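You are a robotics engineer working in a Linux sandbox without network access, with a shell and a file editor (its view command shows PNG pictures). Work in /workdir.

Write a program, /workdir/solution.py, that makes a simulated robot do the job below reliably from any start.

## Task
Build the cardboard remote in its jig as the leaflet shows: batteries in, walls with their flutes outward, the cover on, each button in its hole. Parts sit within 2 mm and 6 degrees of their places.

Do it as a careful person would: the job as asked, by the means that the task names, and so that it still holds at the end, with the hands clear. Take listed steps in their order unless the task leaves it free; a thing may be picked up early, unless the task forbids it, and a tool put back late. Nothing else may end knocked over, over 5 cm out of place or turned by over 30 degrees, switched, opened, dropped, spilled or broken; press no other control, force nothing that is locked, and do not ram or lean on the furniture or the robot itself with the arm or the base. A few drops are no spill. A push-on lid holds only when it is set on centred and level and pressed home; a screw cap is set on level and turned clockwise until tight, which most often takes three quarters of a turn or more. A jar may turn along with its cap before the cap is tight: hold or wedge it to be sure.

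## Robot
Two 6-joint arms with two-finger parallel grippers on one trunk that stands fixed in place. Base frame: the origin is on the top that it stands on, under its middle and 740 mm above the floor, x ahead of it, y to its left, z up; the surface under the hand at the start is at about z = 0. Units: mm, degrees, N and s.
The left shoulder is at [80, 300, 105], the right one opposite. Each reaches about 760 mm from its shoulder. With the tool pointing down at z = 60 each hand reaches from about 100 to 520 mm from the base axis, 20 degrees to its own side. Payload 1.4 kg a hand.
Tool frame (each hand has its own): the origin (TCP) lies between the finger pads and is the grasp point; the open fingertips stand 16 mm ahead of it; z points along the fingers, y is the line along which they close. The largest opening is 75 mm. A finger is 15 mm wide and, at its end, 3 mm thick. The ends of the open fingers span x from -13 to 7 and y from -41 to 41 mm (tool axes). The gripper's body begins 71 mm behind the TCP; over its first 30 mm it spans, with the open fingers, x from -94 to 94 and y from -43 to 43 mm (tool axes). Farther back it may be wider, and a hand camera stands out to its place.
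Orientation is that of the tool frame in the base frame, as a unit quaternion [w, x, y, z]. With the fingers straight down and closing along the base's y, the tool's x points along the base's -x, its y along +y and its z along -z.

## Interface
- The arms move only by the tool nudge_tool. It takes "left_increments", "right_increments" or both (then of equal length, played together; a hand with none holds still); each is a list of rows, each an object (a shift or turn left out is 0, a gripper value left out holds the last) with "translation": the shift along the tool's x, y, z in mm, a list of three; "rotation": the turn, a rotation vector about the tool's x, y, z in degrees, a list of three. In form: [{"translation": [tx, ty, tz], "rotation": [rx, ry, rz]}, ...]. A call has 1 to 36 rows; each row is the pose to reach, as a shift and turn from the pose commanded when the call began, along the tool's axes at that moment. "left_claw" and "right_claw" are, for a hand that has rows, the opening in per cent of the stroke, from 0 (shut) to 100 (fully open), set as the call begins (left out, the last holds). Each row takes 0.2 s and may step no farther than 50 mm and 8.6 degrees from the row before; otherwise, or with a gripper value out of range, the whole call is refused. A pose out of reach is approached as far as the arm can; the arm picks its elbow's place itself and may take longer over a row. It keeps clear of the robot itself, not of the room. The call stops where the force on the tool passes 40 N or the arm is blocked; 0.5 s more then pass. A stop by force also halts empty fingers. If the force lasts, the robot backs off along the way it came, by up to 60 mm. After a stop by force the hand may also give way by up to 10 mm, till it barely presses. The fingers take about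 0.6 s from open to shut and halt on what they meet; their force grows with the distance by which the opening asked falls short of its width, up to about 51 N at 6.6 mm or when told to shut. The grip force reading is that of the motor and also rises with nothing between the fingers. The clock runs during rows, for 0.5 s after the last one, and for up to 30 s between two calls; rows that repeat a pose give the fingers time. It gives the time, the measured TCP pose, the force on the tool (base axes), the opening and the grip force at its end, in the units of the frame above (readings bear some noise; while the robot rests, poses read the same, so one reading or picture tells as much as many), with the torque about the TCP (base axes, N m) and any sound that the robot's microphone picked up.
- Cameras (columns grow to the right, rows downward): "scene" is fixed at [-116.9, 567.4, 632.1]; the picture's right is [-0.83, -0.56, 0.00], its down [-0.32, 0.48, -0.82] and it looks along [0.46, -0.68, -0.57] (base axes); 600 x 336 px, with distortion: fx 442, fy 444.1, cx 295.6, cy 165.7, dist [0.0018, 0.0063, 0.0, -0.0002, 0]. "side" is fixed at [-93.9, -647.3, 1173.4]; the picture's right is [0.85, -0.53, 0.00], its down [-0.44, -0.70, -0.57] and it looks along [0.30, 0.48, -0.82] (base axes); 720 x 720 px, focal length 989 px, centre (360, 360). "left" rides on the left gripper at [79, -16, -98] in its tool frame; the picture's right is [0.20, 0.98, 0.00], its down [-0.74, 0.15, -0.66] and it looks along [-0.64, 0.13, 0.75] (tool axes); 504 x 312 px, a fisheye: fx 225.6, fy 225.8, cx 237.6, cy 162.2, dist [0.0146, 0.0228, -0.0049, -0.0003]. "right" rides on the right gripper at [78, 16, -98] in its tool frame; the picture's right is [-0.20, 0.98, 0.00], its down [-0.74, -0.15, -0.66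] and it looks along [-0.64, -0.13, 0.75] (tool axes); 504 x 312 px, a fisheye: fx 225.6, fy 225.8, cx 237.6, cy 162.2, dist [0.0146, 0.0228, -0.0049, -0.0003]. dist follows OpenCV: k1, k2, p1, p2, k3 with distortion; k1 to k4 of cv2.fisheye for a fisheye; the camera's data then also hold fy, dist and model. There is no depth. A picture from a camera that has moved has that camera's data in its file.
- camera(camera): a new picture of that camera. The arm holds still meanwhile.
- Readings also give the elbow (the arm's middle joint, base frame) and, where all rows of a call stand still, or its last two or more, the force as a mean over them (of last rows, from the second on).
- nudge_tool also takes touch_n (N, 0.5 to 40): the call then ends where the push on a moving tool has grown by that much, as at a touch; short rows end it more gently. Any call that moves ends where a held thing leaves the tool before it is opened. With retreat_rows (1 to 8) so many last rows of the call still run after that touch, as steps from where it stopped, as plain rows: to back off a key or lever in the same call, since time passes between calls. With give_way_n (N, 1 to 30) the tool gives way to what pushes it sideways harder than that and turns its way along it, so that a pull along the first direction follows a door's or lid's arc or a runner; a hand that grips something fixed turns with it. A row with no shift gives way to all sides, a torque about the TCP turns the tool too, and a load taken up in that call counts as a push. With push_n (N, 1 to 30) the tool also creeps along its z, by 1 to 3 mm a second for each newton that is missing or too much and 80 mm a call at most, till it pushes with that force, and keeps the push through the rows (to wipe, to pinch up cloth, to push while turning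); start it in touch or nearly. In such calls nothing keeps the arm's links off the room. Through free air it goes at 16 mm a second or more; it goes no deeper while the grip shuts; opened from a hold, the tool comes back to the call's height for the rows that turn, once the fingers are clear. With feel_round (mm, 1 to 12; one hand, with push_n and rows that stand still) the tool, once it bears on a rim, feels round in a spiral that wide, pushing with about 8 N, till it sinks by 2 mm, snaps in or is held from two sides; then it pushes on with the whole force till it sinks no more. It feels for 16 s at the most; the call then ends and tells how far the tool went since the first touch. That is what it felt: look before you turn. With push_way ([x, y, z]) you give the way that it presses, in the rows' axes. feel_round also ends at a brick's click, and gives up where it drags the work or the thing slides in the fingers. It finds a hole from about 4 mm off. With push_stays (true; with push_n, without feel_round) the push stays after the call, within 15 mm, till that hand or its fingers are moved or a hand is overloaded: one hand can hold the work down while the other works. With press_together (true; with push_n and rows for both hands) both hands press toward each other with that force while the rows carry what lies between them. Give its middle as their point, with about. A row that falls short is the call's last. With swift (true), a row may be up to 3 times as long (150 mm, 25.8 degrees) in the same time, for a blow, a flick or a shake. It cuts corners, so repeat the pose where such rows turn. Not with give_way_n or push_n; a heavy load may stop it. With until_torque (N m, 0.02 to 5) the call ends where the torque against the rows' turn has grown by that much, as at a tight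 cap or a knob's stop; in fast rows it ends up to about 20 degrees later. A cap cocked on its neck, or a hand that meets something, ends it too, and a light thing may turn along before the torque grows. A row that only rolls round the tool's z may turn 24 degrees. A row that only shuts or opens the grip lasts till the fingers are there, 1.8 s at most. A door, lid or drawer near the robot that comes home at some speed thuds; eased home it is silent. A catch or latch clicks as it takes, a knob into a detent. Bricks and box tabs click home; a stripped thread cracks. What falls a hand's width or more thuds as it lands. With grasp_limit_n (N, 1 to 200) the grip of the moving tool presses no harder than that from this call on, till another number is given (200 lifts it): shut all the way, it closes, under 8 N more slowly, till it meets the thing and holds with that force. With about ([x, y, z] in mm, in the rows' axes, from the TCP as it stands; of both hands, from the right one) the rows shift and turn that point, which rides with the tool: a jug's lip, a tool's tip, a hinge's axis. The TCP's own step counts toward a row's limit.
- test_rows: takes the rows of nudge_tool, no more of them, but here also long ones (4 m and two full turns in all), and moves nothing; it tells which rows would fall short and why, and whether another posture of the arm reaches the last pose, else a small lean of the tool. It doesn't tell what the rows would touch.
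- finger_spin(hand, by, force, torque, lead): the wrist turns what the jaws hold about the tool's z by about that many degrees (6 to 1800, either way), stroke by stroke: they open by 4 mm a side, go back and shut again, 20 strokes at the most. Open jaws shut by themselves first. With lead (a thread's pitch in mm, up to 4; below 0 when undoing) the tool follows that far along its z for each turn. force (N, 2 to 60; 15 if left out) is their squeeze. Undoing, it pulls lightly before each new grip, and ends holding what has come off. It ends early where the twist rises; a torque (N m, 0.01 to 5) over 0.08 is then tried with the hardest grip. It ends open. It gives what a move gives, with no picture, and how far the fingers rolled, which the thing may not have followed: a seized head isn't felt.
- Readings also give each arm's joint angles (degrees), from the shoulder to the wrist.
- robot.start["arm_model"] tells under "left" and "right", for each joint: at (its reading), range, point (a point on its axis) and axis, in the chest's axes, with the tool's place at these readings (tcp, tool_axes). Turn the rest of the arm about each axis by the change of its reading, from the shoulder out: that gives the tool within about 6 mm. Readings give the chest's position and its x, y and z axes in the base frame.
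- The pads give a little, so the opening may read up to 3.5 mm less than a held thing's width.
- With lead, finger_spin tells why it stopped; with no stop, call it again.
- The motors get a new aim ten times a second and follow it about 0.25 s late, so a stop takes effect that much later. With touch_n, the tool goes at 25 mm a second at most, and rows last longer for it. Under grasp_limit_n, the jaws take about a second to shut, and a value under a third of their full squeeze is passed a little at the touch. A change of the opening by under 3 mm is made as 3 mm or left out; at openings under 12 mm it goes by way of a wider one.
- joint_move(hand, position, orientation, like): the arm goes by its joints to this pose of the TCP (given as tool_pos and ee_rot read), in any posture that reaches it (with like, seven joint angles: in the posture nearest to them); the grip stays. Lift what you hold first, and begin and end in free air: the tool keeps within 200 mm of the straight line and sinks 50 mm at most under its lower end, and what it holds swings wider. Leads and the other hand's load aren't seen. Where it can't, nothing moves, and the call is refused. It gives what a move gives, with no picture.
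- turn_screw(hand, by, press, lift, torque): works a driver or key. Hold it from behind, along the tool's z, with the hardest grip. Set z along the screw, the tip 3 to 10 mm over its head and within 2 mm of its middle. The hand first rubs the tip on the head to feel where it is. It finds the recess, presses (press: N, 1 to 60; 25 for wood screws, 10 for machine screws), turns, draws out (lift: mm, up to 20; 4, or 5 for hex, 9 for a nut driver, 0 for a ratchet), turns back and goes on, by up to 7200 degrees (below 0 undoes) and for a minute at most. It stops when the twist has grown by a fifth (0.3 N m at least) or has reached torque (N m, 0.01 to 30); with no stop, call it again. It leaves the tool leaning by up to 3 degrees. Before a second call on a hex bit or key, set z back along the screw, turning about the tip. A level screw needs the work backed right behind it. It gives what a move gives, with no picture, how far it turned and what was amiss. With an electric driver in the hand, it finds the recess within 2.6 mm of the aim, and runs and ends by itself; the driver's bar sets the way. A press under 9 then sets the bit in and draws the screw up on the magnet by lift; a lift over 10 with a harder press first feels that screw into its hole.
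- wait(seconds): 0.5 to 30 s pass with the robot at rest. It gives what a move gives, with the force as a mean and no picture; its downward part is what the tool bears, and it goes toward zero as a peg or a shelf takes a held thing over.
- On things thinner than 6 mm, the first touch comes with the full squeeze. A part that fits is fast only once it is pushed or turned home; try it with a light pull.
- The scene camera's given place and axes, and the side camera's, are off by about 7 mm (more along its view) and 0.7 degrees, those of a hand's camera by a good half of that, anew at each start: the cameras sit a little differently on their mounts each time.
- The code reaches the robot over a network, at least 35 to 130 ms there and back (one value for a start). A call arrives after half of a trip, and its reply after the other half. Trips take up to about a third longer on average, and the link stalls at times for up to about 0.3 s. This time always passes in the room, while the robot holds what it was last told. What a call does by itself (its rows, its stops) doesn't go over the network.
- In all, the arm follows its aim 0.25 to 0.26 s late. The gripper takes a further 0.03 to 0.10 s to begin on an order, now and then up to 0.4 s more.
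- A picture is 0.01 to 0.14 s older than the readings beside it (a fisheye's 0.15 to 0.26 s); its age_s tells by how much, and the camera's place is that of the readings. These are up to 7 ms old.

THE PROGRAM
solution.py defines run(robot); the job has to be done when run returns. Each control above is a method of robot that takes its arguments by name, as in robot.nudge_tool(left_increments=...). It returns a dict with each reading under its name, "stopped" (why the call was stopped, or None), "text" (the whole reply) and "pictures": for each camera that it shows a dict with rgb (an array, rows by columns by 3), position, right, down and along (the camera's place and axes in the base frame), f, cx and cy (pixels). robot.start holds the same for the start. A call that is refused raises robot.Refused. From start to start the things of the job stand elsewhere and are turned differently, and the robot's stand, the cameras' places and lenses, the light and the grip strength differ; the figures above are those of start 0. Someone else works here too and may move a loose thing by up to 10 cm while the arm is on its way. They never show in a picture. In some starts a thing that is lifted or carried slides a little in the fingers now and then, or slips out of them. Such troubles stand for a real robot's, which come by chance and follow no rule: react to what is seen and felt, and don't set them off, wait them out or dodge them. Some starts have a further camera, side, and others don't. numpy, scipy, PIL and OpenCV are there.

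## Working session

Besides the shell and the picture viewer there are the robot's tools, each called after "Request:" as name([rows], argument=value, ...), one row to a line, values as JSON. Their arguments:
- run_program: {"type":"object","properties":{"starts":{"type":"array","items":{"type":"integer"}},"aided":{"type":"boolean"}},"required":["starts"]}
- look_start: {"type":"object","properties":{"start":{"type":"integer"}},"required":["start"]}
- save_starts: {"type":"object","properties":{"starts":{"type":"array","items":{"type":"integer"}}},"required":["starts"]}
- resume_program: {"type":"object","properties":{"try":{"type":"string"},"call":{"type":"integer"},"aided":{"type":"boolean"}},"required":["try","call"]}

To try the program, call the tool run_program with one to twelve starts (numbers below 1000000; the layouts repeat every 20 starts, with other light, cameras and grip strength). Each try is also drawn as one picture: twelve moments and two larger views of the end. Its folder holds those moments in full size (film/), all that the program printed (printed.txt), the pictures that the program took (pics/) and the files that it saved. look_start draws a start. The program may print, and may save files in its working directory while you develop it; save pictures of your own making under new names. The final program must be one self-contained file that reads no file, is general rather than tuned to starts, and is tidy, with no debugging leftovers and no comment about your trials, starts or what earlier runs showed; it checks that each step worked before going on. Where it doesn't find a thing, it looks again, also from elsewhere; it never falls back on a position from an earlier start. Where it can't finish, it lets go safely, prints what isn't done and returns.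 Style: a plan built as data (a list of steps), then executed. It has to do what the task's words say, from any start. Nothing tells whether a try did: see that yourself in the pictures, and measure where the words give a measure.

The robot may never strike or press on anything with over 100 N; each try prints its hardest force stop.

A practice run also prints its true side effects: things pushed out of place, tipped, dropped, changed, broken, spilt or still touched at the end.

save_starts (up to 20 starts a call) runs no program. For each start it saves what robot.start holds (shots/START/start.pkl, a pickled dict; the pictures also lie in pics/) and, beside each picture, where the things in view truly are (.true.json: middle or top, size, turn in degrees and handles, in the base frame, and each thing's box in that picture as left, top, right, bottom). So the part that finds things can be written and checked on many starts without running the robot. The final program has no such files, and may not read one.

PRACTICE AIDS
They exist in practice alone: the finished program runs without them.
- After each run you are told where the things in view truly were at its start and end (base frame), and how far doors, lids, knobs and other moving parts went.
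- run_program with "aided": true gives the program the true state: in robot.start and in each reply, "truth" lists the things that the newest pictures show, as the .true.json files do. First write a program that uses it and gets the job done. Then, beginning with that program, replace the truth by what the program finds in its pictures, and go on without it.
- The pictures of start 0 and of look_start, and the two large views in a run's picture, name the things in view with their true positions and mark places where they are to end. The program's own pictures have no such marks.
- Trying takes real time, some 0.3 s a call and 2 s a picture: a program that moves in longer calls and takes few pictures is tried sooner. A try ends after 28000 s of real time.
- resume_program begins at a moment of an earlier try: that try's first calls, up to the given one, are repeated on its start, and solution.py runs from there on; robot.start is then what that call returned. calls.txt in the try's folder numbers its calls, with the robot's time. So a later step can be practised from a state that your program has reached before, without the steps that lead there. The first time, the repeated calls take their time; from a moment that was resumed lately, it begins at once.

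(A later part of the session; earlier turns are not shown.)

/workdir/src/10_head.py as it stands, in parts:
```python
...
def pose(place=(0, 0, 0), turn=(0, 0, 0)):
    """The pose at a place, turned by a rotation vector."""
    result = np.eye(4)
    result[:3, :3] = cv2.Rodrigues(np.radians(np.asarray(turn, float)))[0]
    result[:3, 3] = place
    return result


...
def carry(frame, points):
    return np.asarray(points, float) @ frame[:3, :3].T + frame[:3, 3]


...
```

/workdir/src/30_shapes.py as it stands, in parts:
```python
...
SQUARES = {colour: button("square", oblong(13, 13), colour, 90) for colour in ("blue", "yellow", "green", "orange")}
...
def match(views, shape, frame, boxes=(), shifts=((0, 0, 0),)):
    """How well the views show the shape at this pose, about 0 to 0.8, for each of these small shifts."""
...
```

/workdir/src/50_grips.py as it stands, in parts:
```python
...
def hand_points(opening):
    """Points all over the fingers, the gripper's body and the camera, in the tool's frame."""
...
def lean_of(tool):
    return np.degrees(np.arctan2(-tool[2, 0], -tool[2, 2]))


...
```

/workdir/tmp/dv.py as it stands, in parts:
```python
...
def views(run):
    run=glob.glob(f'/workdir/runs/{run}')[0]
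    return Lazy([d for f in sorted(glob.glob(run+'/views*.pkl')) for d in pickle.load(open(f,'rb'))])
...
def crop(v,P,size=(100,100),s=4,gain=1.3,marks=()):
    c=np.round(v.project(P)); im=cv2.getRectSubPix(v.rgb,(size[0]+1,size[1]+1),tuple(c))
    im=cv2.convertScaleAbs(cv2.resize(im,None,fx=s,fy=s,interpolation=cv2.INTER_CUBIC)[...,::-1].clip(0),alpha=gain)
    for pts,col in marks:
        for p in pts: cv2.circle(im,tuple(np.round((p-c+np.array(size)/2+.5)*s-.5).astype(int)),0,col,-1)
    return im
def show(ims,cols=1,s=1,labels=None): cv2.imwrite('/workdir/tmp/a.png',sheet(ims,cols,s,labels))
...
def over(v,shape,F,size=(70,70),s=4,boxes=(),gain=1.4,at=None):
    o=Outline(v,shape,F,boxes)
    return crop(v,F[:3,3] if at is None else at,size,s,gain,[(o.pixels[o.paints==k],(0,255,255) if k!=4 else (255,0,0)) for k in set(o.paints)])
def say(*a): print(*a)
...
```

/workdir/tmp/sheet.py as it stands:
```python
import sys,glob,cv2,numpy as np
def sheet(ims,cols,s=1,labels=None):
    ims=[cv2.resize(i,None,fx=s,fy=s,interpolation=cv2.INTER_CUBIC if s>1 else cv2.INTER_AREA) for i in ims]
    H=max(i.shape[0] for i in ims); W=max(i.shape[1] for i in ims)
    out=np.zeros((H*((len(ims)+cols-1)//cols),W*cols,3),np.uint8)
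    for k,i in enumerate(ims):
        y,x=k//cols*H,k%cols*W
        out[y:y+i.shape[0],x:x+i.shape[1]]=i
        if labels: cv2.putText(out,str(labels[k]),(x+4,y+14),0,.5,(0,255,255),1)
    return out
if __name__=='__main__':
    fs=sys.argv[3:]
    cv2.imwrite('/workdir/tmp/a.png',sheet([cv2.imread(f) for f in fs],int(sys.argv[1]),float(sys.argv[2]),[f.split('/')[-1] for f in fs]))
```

Request:
run_program(starts=[213,215,216,217,202,208], aided=true)

```text
start 213: the program ran to its end; ended at 734 s after 372 calls; force stops 0; side effects: none; picture: runs/019_start213/film.png
truly, at the start (base frame, mm): long wall middle [399.0, 230.0, 21.0], turned 90.0 degrees; long wall middle [334.0, 230.0, 21.0], turned -90.0 degrees; short wall middle [254.0, 245.0, 21.0], turned 0.0 degrees; short wall middle [254.0, 305.0, 21.0], turned -180.0 degrees; battery middle [274.0, 165.0, 16.0], turned -136.0 degrees; battery middle [226.0, 165.0, 16.0], turned -136.0 degrees; keypad cover middle [404.0, -240.0, 20.0], turned -90.0 degrees; round button middle [309.0, -214.0, 18.0], turned -21.0 degrees; round button middle [299.0, -327.0, 18.0], turned -83.0 degrees; arrow button middle [264.0, -325.0, 18.0], turned -90.0 degrees; square button middle [463.0, -303.0, 18.0], turned -73.0 degrees; square button middle [272.0, -15.0, 18.0], turned -94.0 degrees; square button middle [352.0, -309.0, 18.0], turned -70.0 degrees; square button middle [297.0, -180.0, 18.0], turned 170.0 degrees; bar button middle [307.0, -138.0, 18.0], turned -43.0 degrees; bar button middle [246.0, 23.0, 18.0], turned 164.0 degrees
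truly, at the end (base frame, mm): long wall middle [364.0, -5.0, 20.0], turned 90.0 degrees; long wall middle [334.0, 231.0, 21.0], turned -90.0 degrees; short wall middle [254.0, 245.0, 21.0], turned 0.0 degrees; short wall middle [254.0, 305.0, 21.0], turned 180.0 degrees; battery middle [329.0, 65.0, 20.0], turned 0.0 degrees; battery middle [349.0, 66.0, 20.0], turned -135.0 degrees; keypad cover middle [404.0, -240.0, 20.0], turned -90.0 degrees; round button middle [309.0, -214.0, 18.0], turned -21.0 degrees; round button middle [299.0, -327.0, 18.0], turned -83.0 degrees; arrow button middle [264.0, -325.0, 18.0], turned -90.0 degrees; square button middle [463.0, -303.0, 18.0], turned -73.0 degrees; square button middle [272.0, -15.0, 18.0], turned -94.0 degrees; square button middle [352.0, -309.0, 18.0], turned -70.0 degrees; square button middle [297.0, -180.0, 18.0], turned 169.0 degrees; bar button middle [307.0, -138.0, 18.0], turned -43.0 degrees; bar button middle [246.0, 23.0, 18.0], turned 164.0 degrees

start 215: the program ran to its end; ended at 699 s after 379 calls; force stops 0; side effects: none; picture: runs/019_start215/film.png
truly, at the start (base frame, mm): long wall middle [399.0, 230.0, 21.0], turned 90.0 degrees; long wall middle [334.0, 230.0, 21.0], turned -90.0 degrees; short wall middle [254.0, 245.0, 21.0], turned 0.0 degrees; short wall middle [254.0, 305.0, 21.0], turned -180.0 degrees; battery middle [274.0, 165.0, 16.0], turned -141.0 degrees; battery middle [226.0, 165.0, 16.0], turned -141.0 degrees; keypad cover middle [404.0, -240.0, 20.0], turned -90.0 degrees; round button middle [348.0, -349.0, 18.0], turned 36.0 degrees; round button middle [299.0, -310.0, 18.0], turned -4.0 degrees; arrow button middle [264.0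, -325.0, 18.0], turned -90.0 degrees; square button middle [313.0, -162.0, 18.0], turned -25.0 degrees; square button middle [290.0, -114.0, 18.0], turned -173.0 degrees; square button middle [296.0, -227.0, 18.0], turned 33.0 degrees; square button middle [352.0, -237.0, 18.0], turned 67.0 degrees; bar button middle [270.0, -283.0, 18.0], turned 4.0 degrees; bar button middle [465.0, -255.0, 18.0], turned 112.0 degrees
truly, at the end (base frame, mm): long wall middle [364.0, -5.0, 20.0], turned 90.0 degrees; long wall middle [334.0, 230.0, 21.0], turned -90.0 degrees; short wall middle [254.0, 245.0, 21.0], turned 0.0 degrees; short wall middle [254.0, 305.0, 21.0], turned 180.0 degrees; battery middle [329.0, 65.0, 20.0], turned 180.0 degrees; battery middle [350.0, 66.0, 20.0], turned 180.0 degrees; keypad cover middle [404.0, -240.0, 20.0], turned -90.0 degrees; round button middle [348.0, -349.0, 18.0], turned 36.0 degrees; round button middle [299.0, -310.0, 18.0], turned -4.0 degrees; arrow button middle [264.0, -325.0, 18.0], turned -90.0 degrees; square button middle [313.0, -162.0, 18.0], turned -25.0 degrees; square button middle [290.0, -114.0, 18.0], turned -173.0 degrees; square button middle [296.0, -227.0, 18.0], turned 33.0 degrees; square button middle [352.0, -237.0, 18.0], turned 67.0 degrees; bar button middle [270.0, -283.0, 18.0], turned 4.0 degrees; bar button middle [465.0, -255.0, 18.0], turned 112.0 degrees

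start 216: the program ran to its end; ended at 1369 s after 637 calls; force stops 0; side effects: none; picture: runs/019_start216/film.png
truly, at the start (base frame, mm): long wall middle [449.0, 330.0, 21.0], turned 90.0 degrees; long wall middle [384.0, 330.0, 21.0], turned -90.0 degrees; short wall middle [304.0, 345.0, 21.0], turned 0.0 degrees; short wall middle [304.0, 405.0, 21.0], turned 180.0 degrees; battery middle [324.0, 265.0, 16.0], turned -139.0 degrees; battery middle [276.0, 265.0, 16.0], turned -140.0 degrees; keypad cover middle [454.0, -140.0, 20.0], turned -90.0 degrees; round button middle [343.0, -172.0, 18.0], turned 161.0 degrees; round button middle [312.0, -102.0, 18.0], turned 143.0 degrees; arrow button middle [324.0, -238.0, 18.0], turned -118.0 degrees; square button middle [308.0, -68.0, 18.0], turned 150.0 degrees; square button middle [384.0, -225.0, 18.0], turned -21.0 degrees; square button middle [343.0, -62.0, 18.0], turned -76.0 degrees; square button middle [295.0, -139.0, 18.0], turned 92.0 degrees; bar button middle [511.0, -162.0, 18.0], turned -92.0 degrees; bar button middle [352.0, -130.0, 18.0], turned -128.0 degrees
truly, at the end (base frame, mm): long wall middle [414.0, 96.0, 20.0], turned 90.0 degrees; long wall middle [365.0, 96.0, 20.0], turned -90.0 degrees; short wall middle [390.0, -5.0, 20.0], turned 0.0 degrees; short wall middle [390.0, 196.0, 20.0], turned -180.0 degrees; battery middle [399.0, 165.0, 20.0], turned 91.0 degrees; battery middle [379.0, 165.0, 20.0], turned 0.0 degrees; keypad cover middle [389.0, 95.0, 30.0], turned -90.0 degrees; round button middle [401.0, 14.0, 31.0], turned 99.0 degrees; round button middle [379.0, 14.0, 31.0], turned 45.0 degrees; arrow button middle [390.0, 43.0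, 31.0], turned -180.0 degrees; square button middle [401.0, 74.0, 31.0], turned 90.0 degrees; square button middle [379.0, 74.0, 31.0], turned 0.0 degrees; square button middle [401.0, 95.0, 31.0], turned 0.0 degrees; square button middle [379.0, 95.0, 31.0], turned -180.0 degrees; bar button middle [400.0, 123.0, 31.0], turned -90.0 degrees; bar button middle [379.0, 123.0, 31.0], turned -90.0 degrees

start 217: the program ran to its end; ended at 1117 s after 504 calls; force stops 0; side effects: none; picture: runs/019_start217/film.png
truly, at the start (base frame, mm): long wall middle [449.0, 180.0, 21.0], turned 90.0 degrees; long wall middle [384.0, 180.0, 21.0], turned -90.0 degrees; short wall middle [304.0, 195.0, 21.0], turned 0.0 degrees; short wall middle [304.0, 255.0, 21.0], turned 180.0 degrees; battery middle [324.0, 115.0, 16.0], turned -129.0 degrees; battery middle [276.0, 115.0, 16.0], turned -129.0 degrees; keypad cover middle [454.0, -290.0, 20.0], turned -90.0 degrees; round button middle [301.0, 36.0, 18.0], turned 151.0 degrees; round button middle [333.0, -3.0, 18.0], turned 176.0 degrees; arrow button middle [307.0, -122.0, 18.0], turned -19.0 degrees; square button middle [343.0, -253.0, 18.0], turned 83.0 degrees; square button middle [391.0, -375.0, 18.0], turned -47.0 degrees; square button middle [307.0, -192.0, 18.0], turned 44.0 degrees; square button middle [323.0, 66.0, 18.0], turned 158.0 degrees; bar button middle [324.0, -353.0, 18.0], turned 101.0 degrees; bar button middle [354.0, -218.0, 18.0], turned -84.0 degrees
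truly, at the end (base frame, mm): long wall middle [414.0, -54.0, 20.0], turned 90.0 degrees; long wall middle [365.0, -55.0, 20.0], turned -90.0 degrees; short wall middle [390.0, -155.0, 20.0], turned 0.0 degrees; short wall middle [389.0, 46.0, 20.0], turned 180.0 degrees; battery middle [379.0, 15.0, 20.0], turned -97.0 degrees; battery middle [399.0, 16.0, 20.0], turned -97.0 degrees; keypad cover middle [388.0, -56.0, 30.0], turned -90.0 degrees; round button middle [400.0, -135.0, 31.0], turned 150.0 degrees; round button middle [378.0, -135.0, 31.0], turned -180.0 degrees; arrow button middle [389.0, -106.0, 31.0], turned 0.0 degrees; square button middle [399.0, -75.0, 31.0], turned 90.0 degrees; square button middle [377.0, -75.0, 31.0], turned 0.0 degrees; square button middle [399.0, -54.0, 31.0], turned 0.0 degrees; square button middle [377.0, -54.0, 31.0], turned -180.0 degrees; bar button middle [399.0, -26.0, 31.0], turned 90.0 degrees; bar button middle [377.0, -26.0, 31.0], turned -90.0 degrees

start 202: the program ran to its end; ended at 1689 s after 793 calls; force stops 0; side effects: none; picture: runs/019_start202/film.png
truly, at the start (base frame, mm): long wall middle [449.0, 280.0, 21.0], turned 90.0 degrees; long wall middle [384.0, 280.0, 21.0], turned -90.0 degrees; short wall middle [304.0, 295.0, 21.0], turned 0.0 degrees; short wall middle [304.0, 355.0, 21.0], turned 180.0 degrees; battery middle [324.0, 215.0, 16.0], turned -138.0 degrees; battery middle [276.0, 215.0, 16.0], turned -138.0 degrees; keypad cover middle [454.0, -190.0, 20.0], turned -90.0 degrees; round button middle [335.0, 108.0, 18.0], turned -85.0 degrees; round button middle [350.0, -206.0, 18.0], turned 68.0 degrees; arrow button middle [384.0, -155.0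, 18.0], turned -140.0 degrees; square button middle [518.0, -185.0, 18.0], turned 122.0 degrees; square button middle [325.0, 146.0, 18.0], turned -82.0 degrees; square button middle [393.0, -235.0, 18.0], turned 32.0 degrees; square button middle [321.0, -45.0, 18.0], turned 61.0 degrees; bar button middle [359.0, -298.0, 18.0], turned 10.0 degrees; bar button middle [330.0, 53.0, 18.0], turned 52.0 degrees
truly, at the end (base frame, mm): long wall middle [414.0, 45.0, 20.0], turned 90.0 degrees; long wall middle [365.0, 45.0, 20.0], turned -90.0 degrees; short wall middle [389.0, -55.0, 20.0], turned 0.0 degrees; short wall middle [389.0, 146.0, 20.0], turned 180.0 degrees; battery middle [379.0, 114.0, 20.0], turned -111.0 degrees; battery middle [399.0, 114.0, 20.0], turned -112.0 degrees; keypad cover middle [389.0, 45.0, 30.0], turned -90.0 degrees; round button middle [400.0, -35.0, 31.0], turned -67.0 degrees; round button middle [378.0, -35.0, 31.0], turned 158.0 degrees; arrow button middle [389.0, -6.0, 31.0], turned -90.0 degrees; square button middle [400.0, 25.0, 31.0], turned 90.0 degrees; square button middle [378.0, 25.0, 31.0], turned -90.0 degrees; square button middle [400.0, 46.0, 31.0], turned -180.0 degrees; square button middle [378.0, 46.0, 31.0], turned 0.0 degrees; bar button middle [378.0, 74.0, 31.0], turned 90.0 degrees; bar button middle [400.0, 74.0, 31.0], turned 90.0 degrees

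start 208: the program ran to its end; ended at 1387 s after 656 calls; force stops 0; side effects: none; picture: runs/019_start208/film.png
truly, at the start (base frame, mm): long wall middle [449.0, 280.0, 21.0], turned 90.0 degrees; long wall middle [384.0, 280.0, 21.0], turned -90.0 degrees; short wall middle [304.0, 295.0, 21.0], turned 0.0 degrees; short wall middle [304.0, 355.0, 21.0], turned -180.0 degrees; battery middle [324.0, 215.0, 16.0], turned -136.0 degrees; battery middle [276.0, 215.0, 16.0], turned -136.0 degrees; keypad cover middle [454.0, -190.0, 20.0], turned -90.0 degrees; round button middle [297.0, 99.0, 18.0], turned -71.0 degrees; round button middle [374.0, -233.0, 18.0], turned -90.0 degrees; arrow button middle [333.0, -327.0, 15.0], turned -179.0 degrees; square button middle [351.0, -85.0, 18.0], turned 40.0 degrees; square button middle [357.0, -147.0, 18.0], turned 5.0 degrees; square button middle [311.0, -50.0, 18.0], turned -95.0 degrees; square button middle [331.0, 26.0, 18.0], turned 119.0 degrees; bar button middle [389.0, -279.0, 18.0], turned 77.0 degrees; bar button middle [387.0, -108.0, 18.0], turned -23.0 degrees
truly, at the end (base frame, mm): long wall middle [414.0, 45.0, 20.0], turned 90.0 degrees; long wall middle [364.0, 45.0, 20.0], turned -90.0 degrees; short wall middle [390.0, -56.0, 20.0], turned 0.0 degrees; short wall middle [388.0, 146.0, 20.0], turned -180.0 degrees; battery middle [378.0, 114.0, 20.0], turned -107.0 degrees; battery middle [399.0, 114.0, 20.0], turned -107.0 degrees; keypad cover middle [389.0, 44.0, 30.0], turned -90.0 degrees; round button middle [298.0, 97.0, 15.0], turned -154.0 degrees; round button middle [377.0, -229.0, 15.0], turned -2.0 degrees; arrow button middle [389.0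, -6.0, 31.0], turned -89.0 degrees; square button middle [350.0, -84.0, 15.0], turned -114.0 degrees; square button middle [361.0, -149.0, 15.0], turned -92.0 degrees; square button middle [311.0, -50.0, 15.0], turned 126.0 degrees; square button middle [331.0, 28.0, 15.0], turned 172.0 degrees; bar button middle [390.0, -285.0, 21.0], turned 69.0 degrees; bar button middle [379.0, -115.0, 14.0], turned 178.0 degrees
```

```bash
cd /workdir; for s in 213 215; do grep -E "INJECT|PRINT|TROUBLE| find |no transfer|====|SLID" runs/019_start$s/say.txt | sed 's/  */ /g' | cut -c1-130 | tail -n 22 | head -16; tail -n 4 runs/019_start$s/say.txt | cut -c1-120; echo; done; grep -hE "INJECT|PRINT|SLID|pushed" runs/019_start21[67]/say.txt | sed 's/\[.*\] //; s/\([0-9]\.[0-9]\)[0-9]*/\1/' | tr '\n' ';'
```

```text
[77 v26 t150] INJECT drop 16
[79 v26 t154] PRINT The far battery: injected; looking again.
[79 v26 t154] TROUBLE injected
[87 v29 t169] find battery 0 [-65.1 170.3 16.6] yaw -90 tilt 0 [('wall', [-27.0, -114.0, 23.0], 0, 0.03), ('battery', [-112.0, 170
[88 v29 t169] ==== far battery left 38 from [-112.1 170.2 16.4] yaw -89 tilt 0 to [10.2 69.5 19.7] yaw -90 tilt 0 lean 0 yaw -89
[106 v35 t209] ==== near battery left 39 from [-65.1 170.3 16.6] yaw -90 tilt 0 to [-10.4 69.5 19.7] yaw -90 tilt 0 lean 0 yaw -90
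[127 v43 t255] ==== far long wall left 18 from [ 59.8 235.1 23.9] yaw 90 tilt 1 to [24.2 0. 22.7] yaw 90 tilt 0 lean 0 yaw -90
[133 v46 t271] INJECT drop 16
[135 v46 t274] PRINT The far long wall: injected; looking again.
[135 v46 t274] TROUBLE injected
[143 v49 t290] find wall 0 [ 59.9 235.2 23.8] yaw 90 tilt 1 [('battery', [-112.0, 170.0, 16.0], 0, 0.81), ('battery', [-65.0, 170.
[143 v49 t290] ==== far long wall left 47 from [ 59.9 235.2 23.8] yaw 90 tilt 1 to [24.2 0. 22.7] yaw 90 tilt 0 lean 0 yaw -90
[160 v55 t331] ==== near long wall left 7 from [ -4.6 235. 24.1] yaw -90 tilt 0 to [-24.4 0. 22.7] yaw -90 tilt 0 lean 0 yaw -90
[166 v58 t345] INJECT drop 22
[168 v58 t349] PRINT The near long wall: injected; looking again.
[168 v58 t349] TROUBLE injected
[371 v148 t726] find wall 15 None [('wall', [-117.0, 344.0, 24.0], 0, 0.14), ('wall', [52.0, 133.0, 26.0], 0, 0.14), ('w
[371 v148 t726] PRINT Could not put in the near long wall: it is nowhere to be seen.
[371 v148 t726] PRINT Not done: put in the near long wall; check the long walls; put in the short wall by the pad; put i
[372 v148 t734] END cpu 130.219887808

[81 v26 t140] INJECT drop 9
[83 v26 t143] PRINT The far battery: injected; looking again.
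[83 v26 t143] TROUBLE injected
[91 v29 t158] find battery 0 [-64. 170.2 16.5] yaw -90 tilt 0 [('square', [-26.0, -157.0, 18.0], 0, 0.65), ('battery', [-113.0, 17
[92 v29 t158] ==== far battery left 38 from [-113.3 170.6 16.3] yaw -90 tilt 0 to [10.2 69.6 19.7] yaw -90 tilt 0 lean 0 yaw -90
[111 v35 t197] ==== near battery left 38 from [-64. 170.2 16.5] yaw -90 tilt 0 to [-10.4 69.6 19.7] yaw -90 tilt 0 lean 0 yaw -90
[135 v44 t248] ==== far long wall left 14 from [ 59.8 235.1 23.9] yaw 90 tilt 0 to [24.2 0.1 22.7] yaw 90 tilt 0 lean 0 yaw -90
[141 v47 t264] INJECT drop 22
[143 v47 t268] PRINT The far long wall: injected; looking again.
[143 v47 t268] TROUBLE injected
[151 v50 t283] find wall 0 [ 60.1 234.8 23.8] yaw 90 tilt 1 [('battery', [-113.0, 171.0, 16.0], 0, 0.82), ('battery', [-64.0, 170.
[151 v50 t283] ==== far long wall left 44 from [ 60.1 234.8 23.8] yaw 90 tilt 1 to [24.2 0.1 22.7] yaw 90 tilt 0 lean 0 yaw -90
[168 v56 t324] ==== near long wall left 7 from [ -4.7 235.2 24. ] yaw -90 tilt 0 to [-24.4 0.1 22.7] yaw -90 tilt 0 lean 0 yaw -90
[174 v59 t338] INJECT drop 12
[176 v59 t341] PRINT The near long wall: injected; looking again.
[176 v59 t341] TROUBLE injected
[378 v149 t690] find wall 15 None [('wall', [-117.0, 344.0, 24.0], 0, 0.14), ('wall', [52.0, 139.0, 26.0], 0, 0.14), ('w
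[378 v149 t690] PRINT Could not put in the near long wall: it is nowhere to be seen.
[378 v149 t690] PRINT Not done: put in the near long wall; check the long walls; put in the short wall by the pad; put i
[379 v149 t699] END cpu 106.352573273

INJECT slide 3.0;SLID 3.0;INJECT slide 3.0;SLID 3.5;INJECT slide 3.8;pushed 15;pushed 40;pushed 15;pushed 40;pushed 15;pushed 40;SLID 2.2;INJECT slide 4.1;SLID 5.4;INJECT slide 3.9;pushed 15;pushed 40;pushed 15;pushed 40;SLID 3.3;INJECT slide 3.5;pushed 15;pushed 40;pushed 15;pushed 40;pushed 15;pushed 40;SLID 1.7;INJECT slide 5.6;SLID 5.5;INJECT slide 4.0;INJECT slide 4.0;INJECT slide 4.0;INJECT slide 4.0;INJECT slide 4.0;INJECT slide 4.0;INJECT slide 4.0;INJECT slide 4.0;INJECT slide 4.0;PRINT The cover does not sit well; putting it right.;PRINT The remote is built.;INJECT slide 3.0;SLID 3.5;INJECT slide 3.0;SLID 3.5;PRINT The far battery does not sit well; putting it right.;INJECT slide 6.0;SLID 5.5;INJECT slide 5.6;SLID 5.1;INJECT slide 5.0;SLID 4.4;INJECT slide 6.0;SLID 5.8;INJECT slide 5.5;SLID 6.0;INJECT slide 4.0;INJECT slide 4.0;INJECT slide 4.0;INJECT slide 4.0;INJECT slide 4.0;INJECT slide 4.0;INJECT slide 4.0;INJECT slide 4.0;INJECT slide 4.0;PRINT The cover does not sit well; putting it right.;PRINT The remote is built.;
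```

```bash
cd /workdir && for s in 208 202; do sed -n '/measure cover/,$p' runs/019_start$s/say.txt | grep -E "INJECT|PRINT| find |no transfer|====|SLID" | sed 's/  */ /g; s/ \[(.*//' | cut -c1-140 | head -48; echo; done
```

```text
[221 v79 t455] ==== relay right 106 from [ -15. -278.2 18. ] yaw 0 tilt 0 to [ -15. -278.2 17. ] yaw 88 tilt 78 lean 45 yaw 0
[246 v87 t511] find round 0 [ -12. -274.5 15.1] yaw 180 tilt 83
[246 v87 t511] ==== relay right 118 from [-91.9 54. 18. ] yaw 0 tilt 0 to [-91.9 54. 17. ] yaw -64 tilt 78 lean -35 yaw -180
[271 v94 t573] find round 0 [-91.1 52.3 15.2] yaw 26 tilt 86
[271 v94 t573] ==== relay left 109 from [-58. -18.9 18. ] yaw 30 tilt 0 to [-58. -18.9 16.4] yaw 82 tilt 78 lean -35 yaw -150
[292 v101 t624] find square 0 [-58.1 -17.1 14.8] yaw 172 tilt 86
[294 v101 t624] ==== relay right 109 from [-77.9 -94.8 18. ] yaw 85 tilt 0 to [-77.9 -94.8 16.4] yaw -54 tilt 78 lean -35 yaw 175
[321 v108 t684] find square 0 [-77.8 -95.1 14.9] yaw -55 tilt 88
[322 v108 t684] ==== relay right 106 from [ -31.8 -192.1 18. ] yaw 7 tilt 0 to [ -31.8 -192.1 16.4] yaw -51 tilt 78 lean 45 yaw 7
[347 v116 t737] find square 0 [ -27.6 -194.4 14.6] yaw 38 tilt 82
[347 v116 t737] ==== relay right 110 from [ -38. -129.3 18. ] yaw 40 tilt 0 to [ -38. -129.3 16.4] yaw -113 tilt 78 lean -35 yaw 130
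[370 v123 t792] find square 0 [ -38.9 -128.8 14.7] yaw -119 tilt 88
[370 v123 t792] ==== relay right 109 from [ -0. -324.2 18. ] yaw 76 tilt 0 to [ -0. -324.2 22.8] yaw 97 tilt 78 lean -35 yaw 76
[390 v130 t843] find bar 0 [ 1.3 -330.1 21.3] yaw -93 tilt 88
[391 v130 t843] ==== relay right 113 from [ -2. -153. 18.] yaw 157 tilt 0 to [ -2. -153. 15.9] yaw 18 tilt 78 lean 45 yaw 67
[416 v137 t898] find bar 0 [ -1.2 -155.2 14.1] yaw 18 tilt 83
[416 v137 t898] INJECT laid
[420 v137 t898] ==== relay right 112 from [ -56.2 -371.4 15.1] yaw 1 tilt 89 to [-140. -200. 20.9] yaw 150 tilt 12 lean -34 yaw -89
[446 v144 t952] find arrow 0 [-141. -202.5 18. ] yaw 78 tilt 0
[449 v144 t952] ==== arrow button right 16 from [-141. -202.5 18. ] yaw 78 tilt 0 to [ -0. -51.3 31. ] yaw 0 tilt 0 lean 0 yaw 18
[466 v149 t990] ==== relay right 96 from [ -12. -274.5 15.1] yaw 180 tilt 83 to [-140. -200. 18.7] yaw 150 tilt 6 lean -33 yaw 89
[477 v154 t1015] PRINT The white round button: the fingers did not get it; looking again.
[485 v157 t1034] find round 0 [ -12.1 -274.6 15.3] yaw 179 tilt 84
[488 v157 t1034] ==== relay right 127 from [ -12.1 -274.6 15.3] yaw 179 tilt 84 to [-140. -200. 18.7] yaw 150 tilt 6 lean -34 yaw 88
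[497 v160 t1056] PRINT The white round button: the fingers did not get it; looking again.
[505 v163 t1075] find round 0 [ -12.1 -274.6 15.1] yaw 179 tilt 84
[508 v163 t1075] ==== relay right 157 from [ -12.1 -274.6 15.1] yaw 179 tilt 84 to [-140. -200. 18.7] yaw 150 tilt 6 lean -34 yaw 89
[519 v168 t1102] PRINT The white round button: the fingers did not get it; looking again.
[527 v171 t1120] find round 0 [ -12.1 -274.6 15.1] yaw 179 tilt 84
[530 v171 t1120] ==== relay right 187 from [ -12.1 -274.6 15.1] yaw 179 tilt 84 to [-140. -200. 18.7] yaw 150 tilt 6 lean -34 yaw 89
[537 v174 t1140] PRINT The white round button: the fingers did not get it; looking again.
[545 v177 t1158] find round 0 [ -12.1 -274.6 15.3] yaw 179 tilt 84
[548 v177 t1158] ==== relay right 217 from [ -12.1 -274.6 15.3] yaw 179 tilt 84 to [-140. -200. 18.7] yaw 150 tilt 6 lean -34 yaw 89
[559 v182 t1185] PRINT The white round button: the fingers did not get it; looking again.
[567 v185 t1203] find round 0 [ -12.1 -274.6 15. ] yaw 179 tilt 84
[570 v185 t1203] ==== relay right 246 from [ -12.1 -274.6 15. ] yaw 179 tilt 84 to [-140. -200. 18.7] yaw 150 tilt 6 lean -34 yaw 89
[581 v190 t1230] PRINT The white round button: the fingers did not get it; looking again.
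[589 v193 t1248] find round 0 [ -12.1 -274.6 15.1] yaw 179 tilt 84
[592 v193 t1248] ==== relay right 277 from [ -12.1 -274.6 15.1] yaw 179 tilt 84 to [-140. -200. 18.7] yaw 150 tilt 6 lean -34 yaw 89
[603 v198 t1275] PRINT The white round button: the fingers did not get it; looking again.
[611 v201 t1293] find round 0 [ -12.1 -274.6 15.1] yaw 179 tilt 84
[614 v201 t1293] ==== relay right 306 from [ -12.1 -274.6 15.1] yaw 179 tilt 84 to [-140. -200. 18.7] yaw 150 tilt 6 lean -34 yaw 89
[625 v206 t1320] PRINT The white round button: the fingers did not get it; looking again.
[633 v209 t1338] find round 0 [ -12.1 -274.6 15.1] yaw 179 tilt 84
[636 v209 t1338] ==== relay right 337 from [ -12.1 -274.6 15.1] yaw 179 tilt 84 to [-140. -200. 18.7] yaw 150 tilt 6 lean -34 yaw 88
[647 v214 t1365] PRINT The white round button: the fingers did not get it; looking again.
[655 v217 t1384] find round 0 [ -12.1 -274.5 15.2] yaw 179 tilt 84
[655 v217 t1384] PRINT Could not put in the white round button: it could not be put in.

[253 v92 t508] ==== relay right 112 from [ -5. -200. 17.9] yaw 40 tilt 0 to [ -5. -200. 24.9] yaw 132 tilt 78 lean 45 yaw 40
[284 v103 t577] find arrow 0 [ -10. -198.9 22.9] yaw -138 tilt 88
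[285 v103 t577] ==== relay right 107 from [ -39. -251. 18.] yaw -0 tilt 0 to [ -39. -251. 17.] yaw 108 tilt 78 lean 45 yaw 0
[309 v111 t631] find round 0 [ -37.2 -248. 15.1] yaw -163 tilt 86
[309 v111 t631] ==== relay right 118 from [-54. 63. 18.] yaw 0 tilt 0 to [-54. 63. 17.] yaw -100 tilt 78 lean -35 yaw -180
[339 v120 t700] find round 0 [-52.3 61.7 15.1] yaw -10 tilt 85
[340 v120 t700] ==== relay right 114 from [-67.9 -90. 18. ] yaw 62 tilt 0 to [-67.9 -90. 17.3] yaw 113 tilt 72 lean 45 yaw 62
[366 v129 t762] find square 0 [-67.7 -83.9 14.7] yaw -156 tilt 87
[367 v129 t762] ==== relay right 110 from [ 4.1 -280.1 18. ] yaw 32 tilt 0 to [ 4.1 -280.1 17.3] yaw 57 tilt 72 lean -30 yaw -58
[390 v136 t808] find square 0 [ 5.2 -279.1 14.7] yaw -123 tilt 86
[392 v136 t808] ==== relay left 110 from [-63.9 100.9 18. ] yaw 8 tilt 0 to [-63.9 100.9 16.4] yaw -147 tilt 78 lean -35 yaw 98
[405 v140 t838] find square 0 [-64. 101. 18.] yaw 8 tilt 0
[406 v140 t838] ==== relay left 107 from [-59. 8. 18.] yaw 52 tilt 0 to [-59. 8. 22.8] yaw 98 tilt 78 lean -35 yaw -128
[427 v147 t884] find bar 0 [-60.1 12.1 21.2] yaw 104 tilt 87
[427 v147 t884] INJECT laid
[431 v147 t884] ==== relay right 110 from [ -10. -198.9 22.9] yaw -138 tilt 88 to [-140. -120. 20.9] yaw 150 tilt 12 lean -33 yaw 132
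[453 v154 t939] find arrow 0 [-139.2 -120.1 18. ] yaw 36 tilt 0
[453 v154 t939] ==== arrow button right 17 from [-139.2 -120.1 18. ] yaw 36 tilt 0 to [ -0.6 -50.9 31. ] yaw 90 tilt 0 lean 0 yaw 96
[473 v160 t982] ==== relay right 101 from [ -37.2 -248. 15.1] yaw -163 tilt 86 to [-140. -120. 19.3] yaw 150 tilt 12 lean -31 yaw 107
[498 v168 t1033] find round 0 [-141. -122.4 18. ] yaw 0 tilt 0
[498 v168 t1033] ==== white round button right 9 from [-141. -122.4 18. ] yaw 0 tilt 0 to [-10.8 -80.2 31.1] yaw 30 tilt 0 lean 0 yaw 60
[514 v173 t1071] ==== relay left 120 from [-52.3 61.7 15.1] yaw -10 tilt 85 to [-140. -80. 19.3] yaw 30 tilt 12 lean -30 yaw -100
[538 v180 t1121] find round 0 [-140.3 -76.8 18. ] yaw -0 tilt 0
[538 v180 t1121] ==== red round button right 14 from [-140.3 -76.8 18. ] yaw -0 tilt 0 to [ 11.1 -80.1 31.1] yaw 90 tilt 0 lean 0 yaw 60
[557 v186 t1168] ==== relay left 113 from [-67.7 -83.9 14.7] yaw -156 tilt 87 to [-120. -120. 19.1] yaw 90 tilt 12 lean 42 yaw -66
[583 v194 t1231] find square 0 [-123.3 -121.1 18. ] yaw 5 tilt 0
[583 v194 t1231] ==== blue button left 13 from [-123.3 -121.1 18. ] yaw 5 tilt 0 to [-11. 1. 31.] yaw 0 tilt 0 lean 0 yaw 5
[601 v200 t1272] ==== relay right 111 from [ 5.2 -279.1 14.7] yaw -123 tilt 86 to [-120. -120. 19.1] yaw 90 tilt 12 lean 41 yaw -34
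[627 v208 t1332] find square 0 [-124.1 -118.6 18. ] yaw 8 tilt 0
[627 v208 t1332] ==== yellow button left 17 from [-124.1 -118.6 18. ] yaw 8 tilt 0 to [11. 1.1 31. ] yaw -90 tilt 0 lean 0 yaw 8
[642 v213 t1374] ==== green button left 10 from [-64. 101. 18.] yaw 8 tilt 0 to [-10.9 -20. 31. ] yaw 1 tilt 0 lean 0 yaw -82
[660 v220 t1415] ==== orange button right 50 from [ 128.4 -230.5 18. ] yaw 32 tilt 0 to [ 11. -19.9 31. ] yaw 0 tilt 0 lean 20 yaw 32
[685 v228 t1476] ==== near bar button right 58 from [ -30. -343. 18.] yaw 10 tilt 0 to [-11.1 29. 31. ] yaw 90 tilt 0 lean 20 yaw 10
[703 v233 t1516] ==== relay left 106 from [-60.1 12.1 21.2] yaw 104 tilt 87 to [-120. 40. 21.5] yaw 180 tilt 18 lean 42 yaw -81
[727 v241 t1571] find bar 0 [-112.3 40.7 18. ] yaw 1 tilt 0
[727 v241 t1571] ==== far bar button left 10 from [-112.3 40.7 18. ] yaw 1 tilt 0 to [11.3 29.1 31. ] yaw -90 tilt 0 lean 0 yaw 1
[759 v255 t1631] PRINT The cover does not sit well; putting it right.
[759 v255 t1631] ==== cover left 24 from [ 1.1 0.4 32.8] yaw 0 tilt 1 to [-0. 0.1 32.9] yaw 0 tilt 0 lean 0 yaw -90
[793 v270 t1689] PRINT The remote is built.
```

```bash
cd /workdir; grep -E "^\[(4[6-9][0-9]|5[01][0-9]) " runs/019_start208/say.txt | grep -E " at | shut |follow" | sed 's/  */ /g' | cut -c1-120 | head -14; echo; grep -E "^\[(39[2-9]|40[0-5]) " runs/019_start202/say.txt | grep -v test_rows | sed 's/  */ /g' | cut -c1-140; cat runs/01[89]*/say.txt | grep " shut " | awk '{printf "%.0f %.1f\n",$6,$5-$6}' | sort -n | uniq -c | awk '{printf "%s:%s(x%s) ",$2,$3,$1}'; cd tmp; python - <<'E'
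from dv import *
V=views('019_start208'); show([crop(V[i],(-12,-274.5,15),(80,80),4,1.2) for i in (150,153,154)],3)
E
```

```text
[469 v150 t1000] follow [ 0.02 -0.02 -0. 0.01 -0.01 0.09] 0.57 True
[471 v151 t1005] follow [-0.03 -0.03 -0. 0.06 -0.01 -0.28] 0.55 True
[471 v151 t1005] at [ 1.52 0.75 1.68 0.14 -0.64 0.19]
[473 v152 t1008] follow [-0.08 0.04 0. 0.07 -0.03 -0.88] 0.56 True
[473 v152 t1008] at [ 1.1 0.23 1.57 -0.07 -0.43 1.07]
[475 v153 t1012] follow [ 0.06 0.09 -0. 0.03 -0.03 0.76] 0.56 True
[475 v153 t1012] at [ 0.04 -0.71 1.51 -0.44 -0.28 -0.43]
[477 v154 t1015] shut 18.2 14.14 [-0.33 -0.75 1.45 -0.39 -0.19 -0.5 ]
[493 v158 t1049] follow [ 0.08 0.12 -0. 0.02 -0.02 1.37] 0.57 True
[495 v159 t1053] follow [ 0.05 -0.05 -0. 0.05 0. -0.95] 0.56 True
[495 v159 t1053] at [ 0.27 -0.28 1.52 -0.21 -0.28 0.89]
[497 v160 t1056] shut 18.2 14.14 [ 0.89 -0.2 1.65 -0.26 -0.49 0.91]
[511 v164 t1087] follow [-0.05 0.16 0. -0.01 -0.03 -0.12] 0.57 True
[513 v165 t1092] follow [ 0.11 0.04 0. 0.07 -0.01 -0.04] 0.56 True

[392 v136 t808] ==== relay left 110 from [-63.9 100.9 18. ] yaw 8 tilt 0 to [-63.9 100.9 16.4] yaw -147 tilt 78 lean -35 yaw 98
[396 v137 t820] follow [-0.22 0.07 0. -0. 0. 0.93] 0.16 True
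[396 v137 t820] TROUBLE lay it is no longer where it was
[405 v140 t838] find square 0 [-64. 101. 18.] yaw 8 tilt 0 [('square', [-68.0, -84.0, 15.0], 87, 0.72), ('square', [5.0, -279.0, 15.0], 86, 
4:-0.1(x1) 4:-0.2(x11) 4:-0.3(x17) 4:-0.4(x16) 4:-0.5(x4) 4:-0.6(x1) 4:-0.7(x1) 4:-0.8(x2) 4:0.0(x2) 11:-0.8(x2) 11:-0.9(x4) 11:-1.0(x8) 11:-1.1(x14) 11:-1.3(x5) 12:-0.2(x1) 12:-0.4(x2) 12:-0.5(x4) 12:-0.6(x4) 12:-0.7(x7) 12:-0.8(x11) 13:-0.3(x1) 13:-0.4(x11) 13:-0.5(x34) 13:-0.6(x3) 13:-0.7(x2) 13:-0.8(x5) 13:-0.9(x1) 13:-1.0(x1) 14:-0.9(x4) 14:-1.1(x11) 14:-1.2(x12) 14:-1.3(x1) 14:3.4(x3) 14:3.8(x3) 14:4.1(x3) 26:-0.5(x1) 26:-0.6(x2) 26:-0.9(x1) 30:-1.3(x5) 30:-1.4(x5) 30:-1.5(x4) 30:-1.6(x1) 58:-0.2(x5) 58:-0.3(x10) 58:-0.4(x3) 58:-0.5(x1) 58:-0.6(x1) 
```

View /workdir/tmp/a.png

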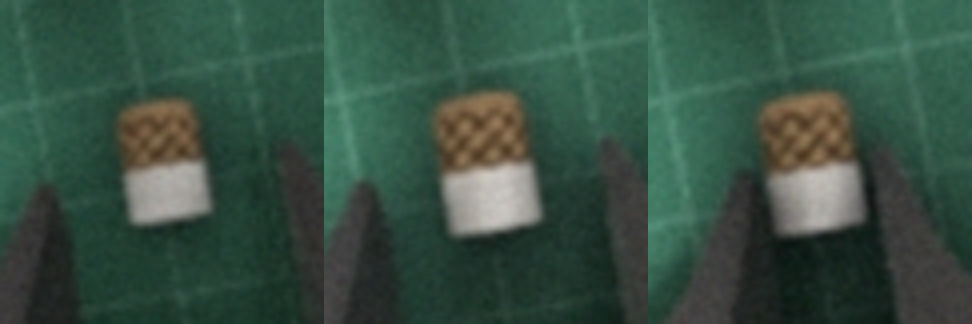

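```bash
cd /workdir/tmp && cat > t51.py <<'E'
from dv import *
import re
for R in sorted(glob.glob('/workdir/runs/01[2689]_*')):
    D=views(R.split('/')[-1]).D; S=open(R+'/say.txt').read().split('\n'); out=[]
    for l in S:
        m=re.match(r'\[\d+ v(\d+).*\] shut (\S+) (\S+) \[(.*)\]',l)
        if m:
            T=D[int(m.group(1))]['tool']; low=carry(T,hand_points(float(m.group(2))))[:,2].min()-8
            if abs(lean_of(T))>25 and low<6: out.append(f"[{lean_of(T):.0f} low {low:.1f} miss {float(m.group(4).split()[2]):.1f} w {float(m.group(2))-float(m.group(3)):.1f}]")
    if out: print(R[-3:],*out[:7],*[re.sub(' +',' ',l[l.index('mount'):])[:26] for l in S if 'mount' in l])
E
python t51.py; python - <<'E'
from dv import *
V=views('019_start202'); show([over(V[i],SQUARES['green'],pose((-64,101,18),(0,0,8)),(80,80),4,gain=1.2) for i in (137,138)],3)
E
```

```text
107 [30 low 5.0 miss -5.7 w -0.5] mount [ 3.3 0.11 4.04 0.46 mount [-5.79 -0.83 7.64 -0
108 [-34 low -0.1 miss -0.3 w -1.4] mount [ 0.62 -0.2 -1.75 0. mount [-1.47 -2.86 0.78 0.
110 [-32 low -5.9 miss 1.3 w -1.1] mount [-2.14 -0.46 0.01 -0 mount [-6.97 -0.27 6.61 -0
114 [46 low 2.3 miss 1.0 w -0.8] mount [ 4.74 -4.22 -2.49 0 mount [ 5.8 -2.17 -4.71 -0
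118 [-27 low 2.8 miss 0.4 w -0.7] mount [-6.16 -0.54 2.8 0.0 mount [-6.98 1.8 6.91 -0.3
219 [-34 low -5.9 miss 0.3 w -0.9] mount [-0.46 -1.78 1.7 0.2 mount [ 3.17 0.41 -5.71 -0
202 [45 low 5.7 miss -0.5 w -0.3] [-31 low 2.0 miss 1.2 w -1.1] [-30 low 2.7 miss -0.2 w -1.2] [43 low 1.3 miss -0.1 w -0.7] [41 low 1.1 miss -0.3 w -0.5] mount [-1.11 -2.08 6.11 0. mount [ 4.02 4.46 -4.13 0.
208 [-35 low 0.5 miss 0.3 w -1.4] [-34 low 2.6 miss 1.4 w 4.1] [-34 low 2.7 miss 1.6 w 4.1] [-34 low 2.6 miss 1.6 w 4.1] [-34 low 2.6 miss 1.6 w 3.8] [-35 low 2.6 miss 1.5 w 3.8] [-34 low 2.6 miss 1.6 w 3.4] mount [-1.68 -3.13 -3.33 - mount [ 7.3 0.48 -4.68 0.1
```

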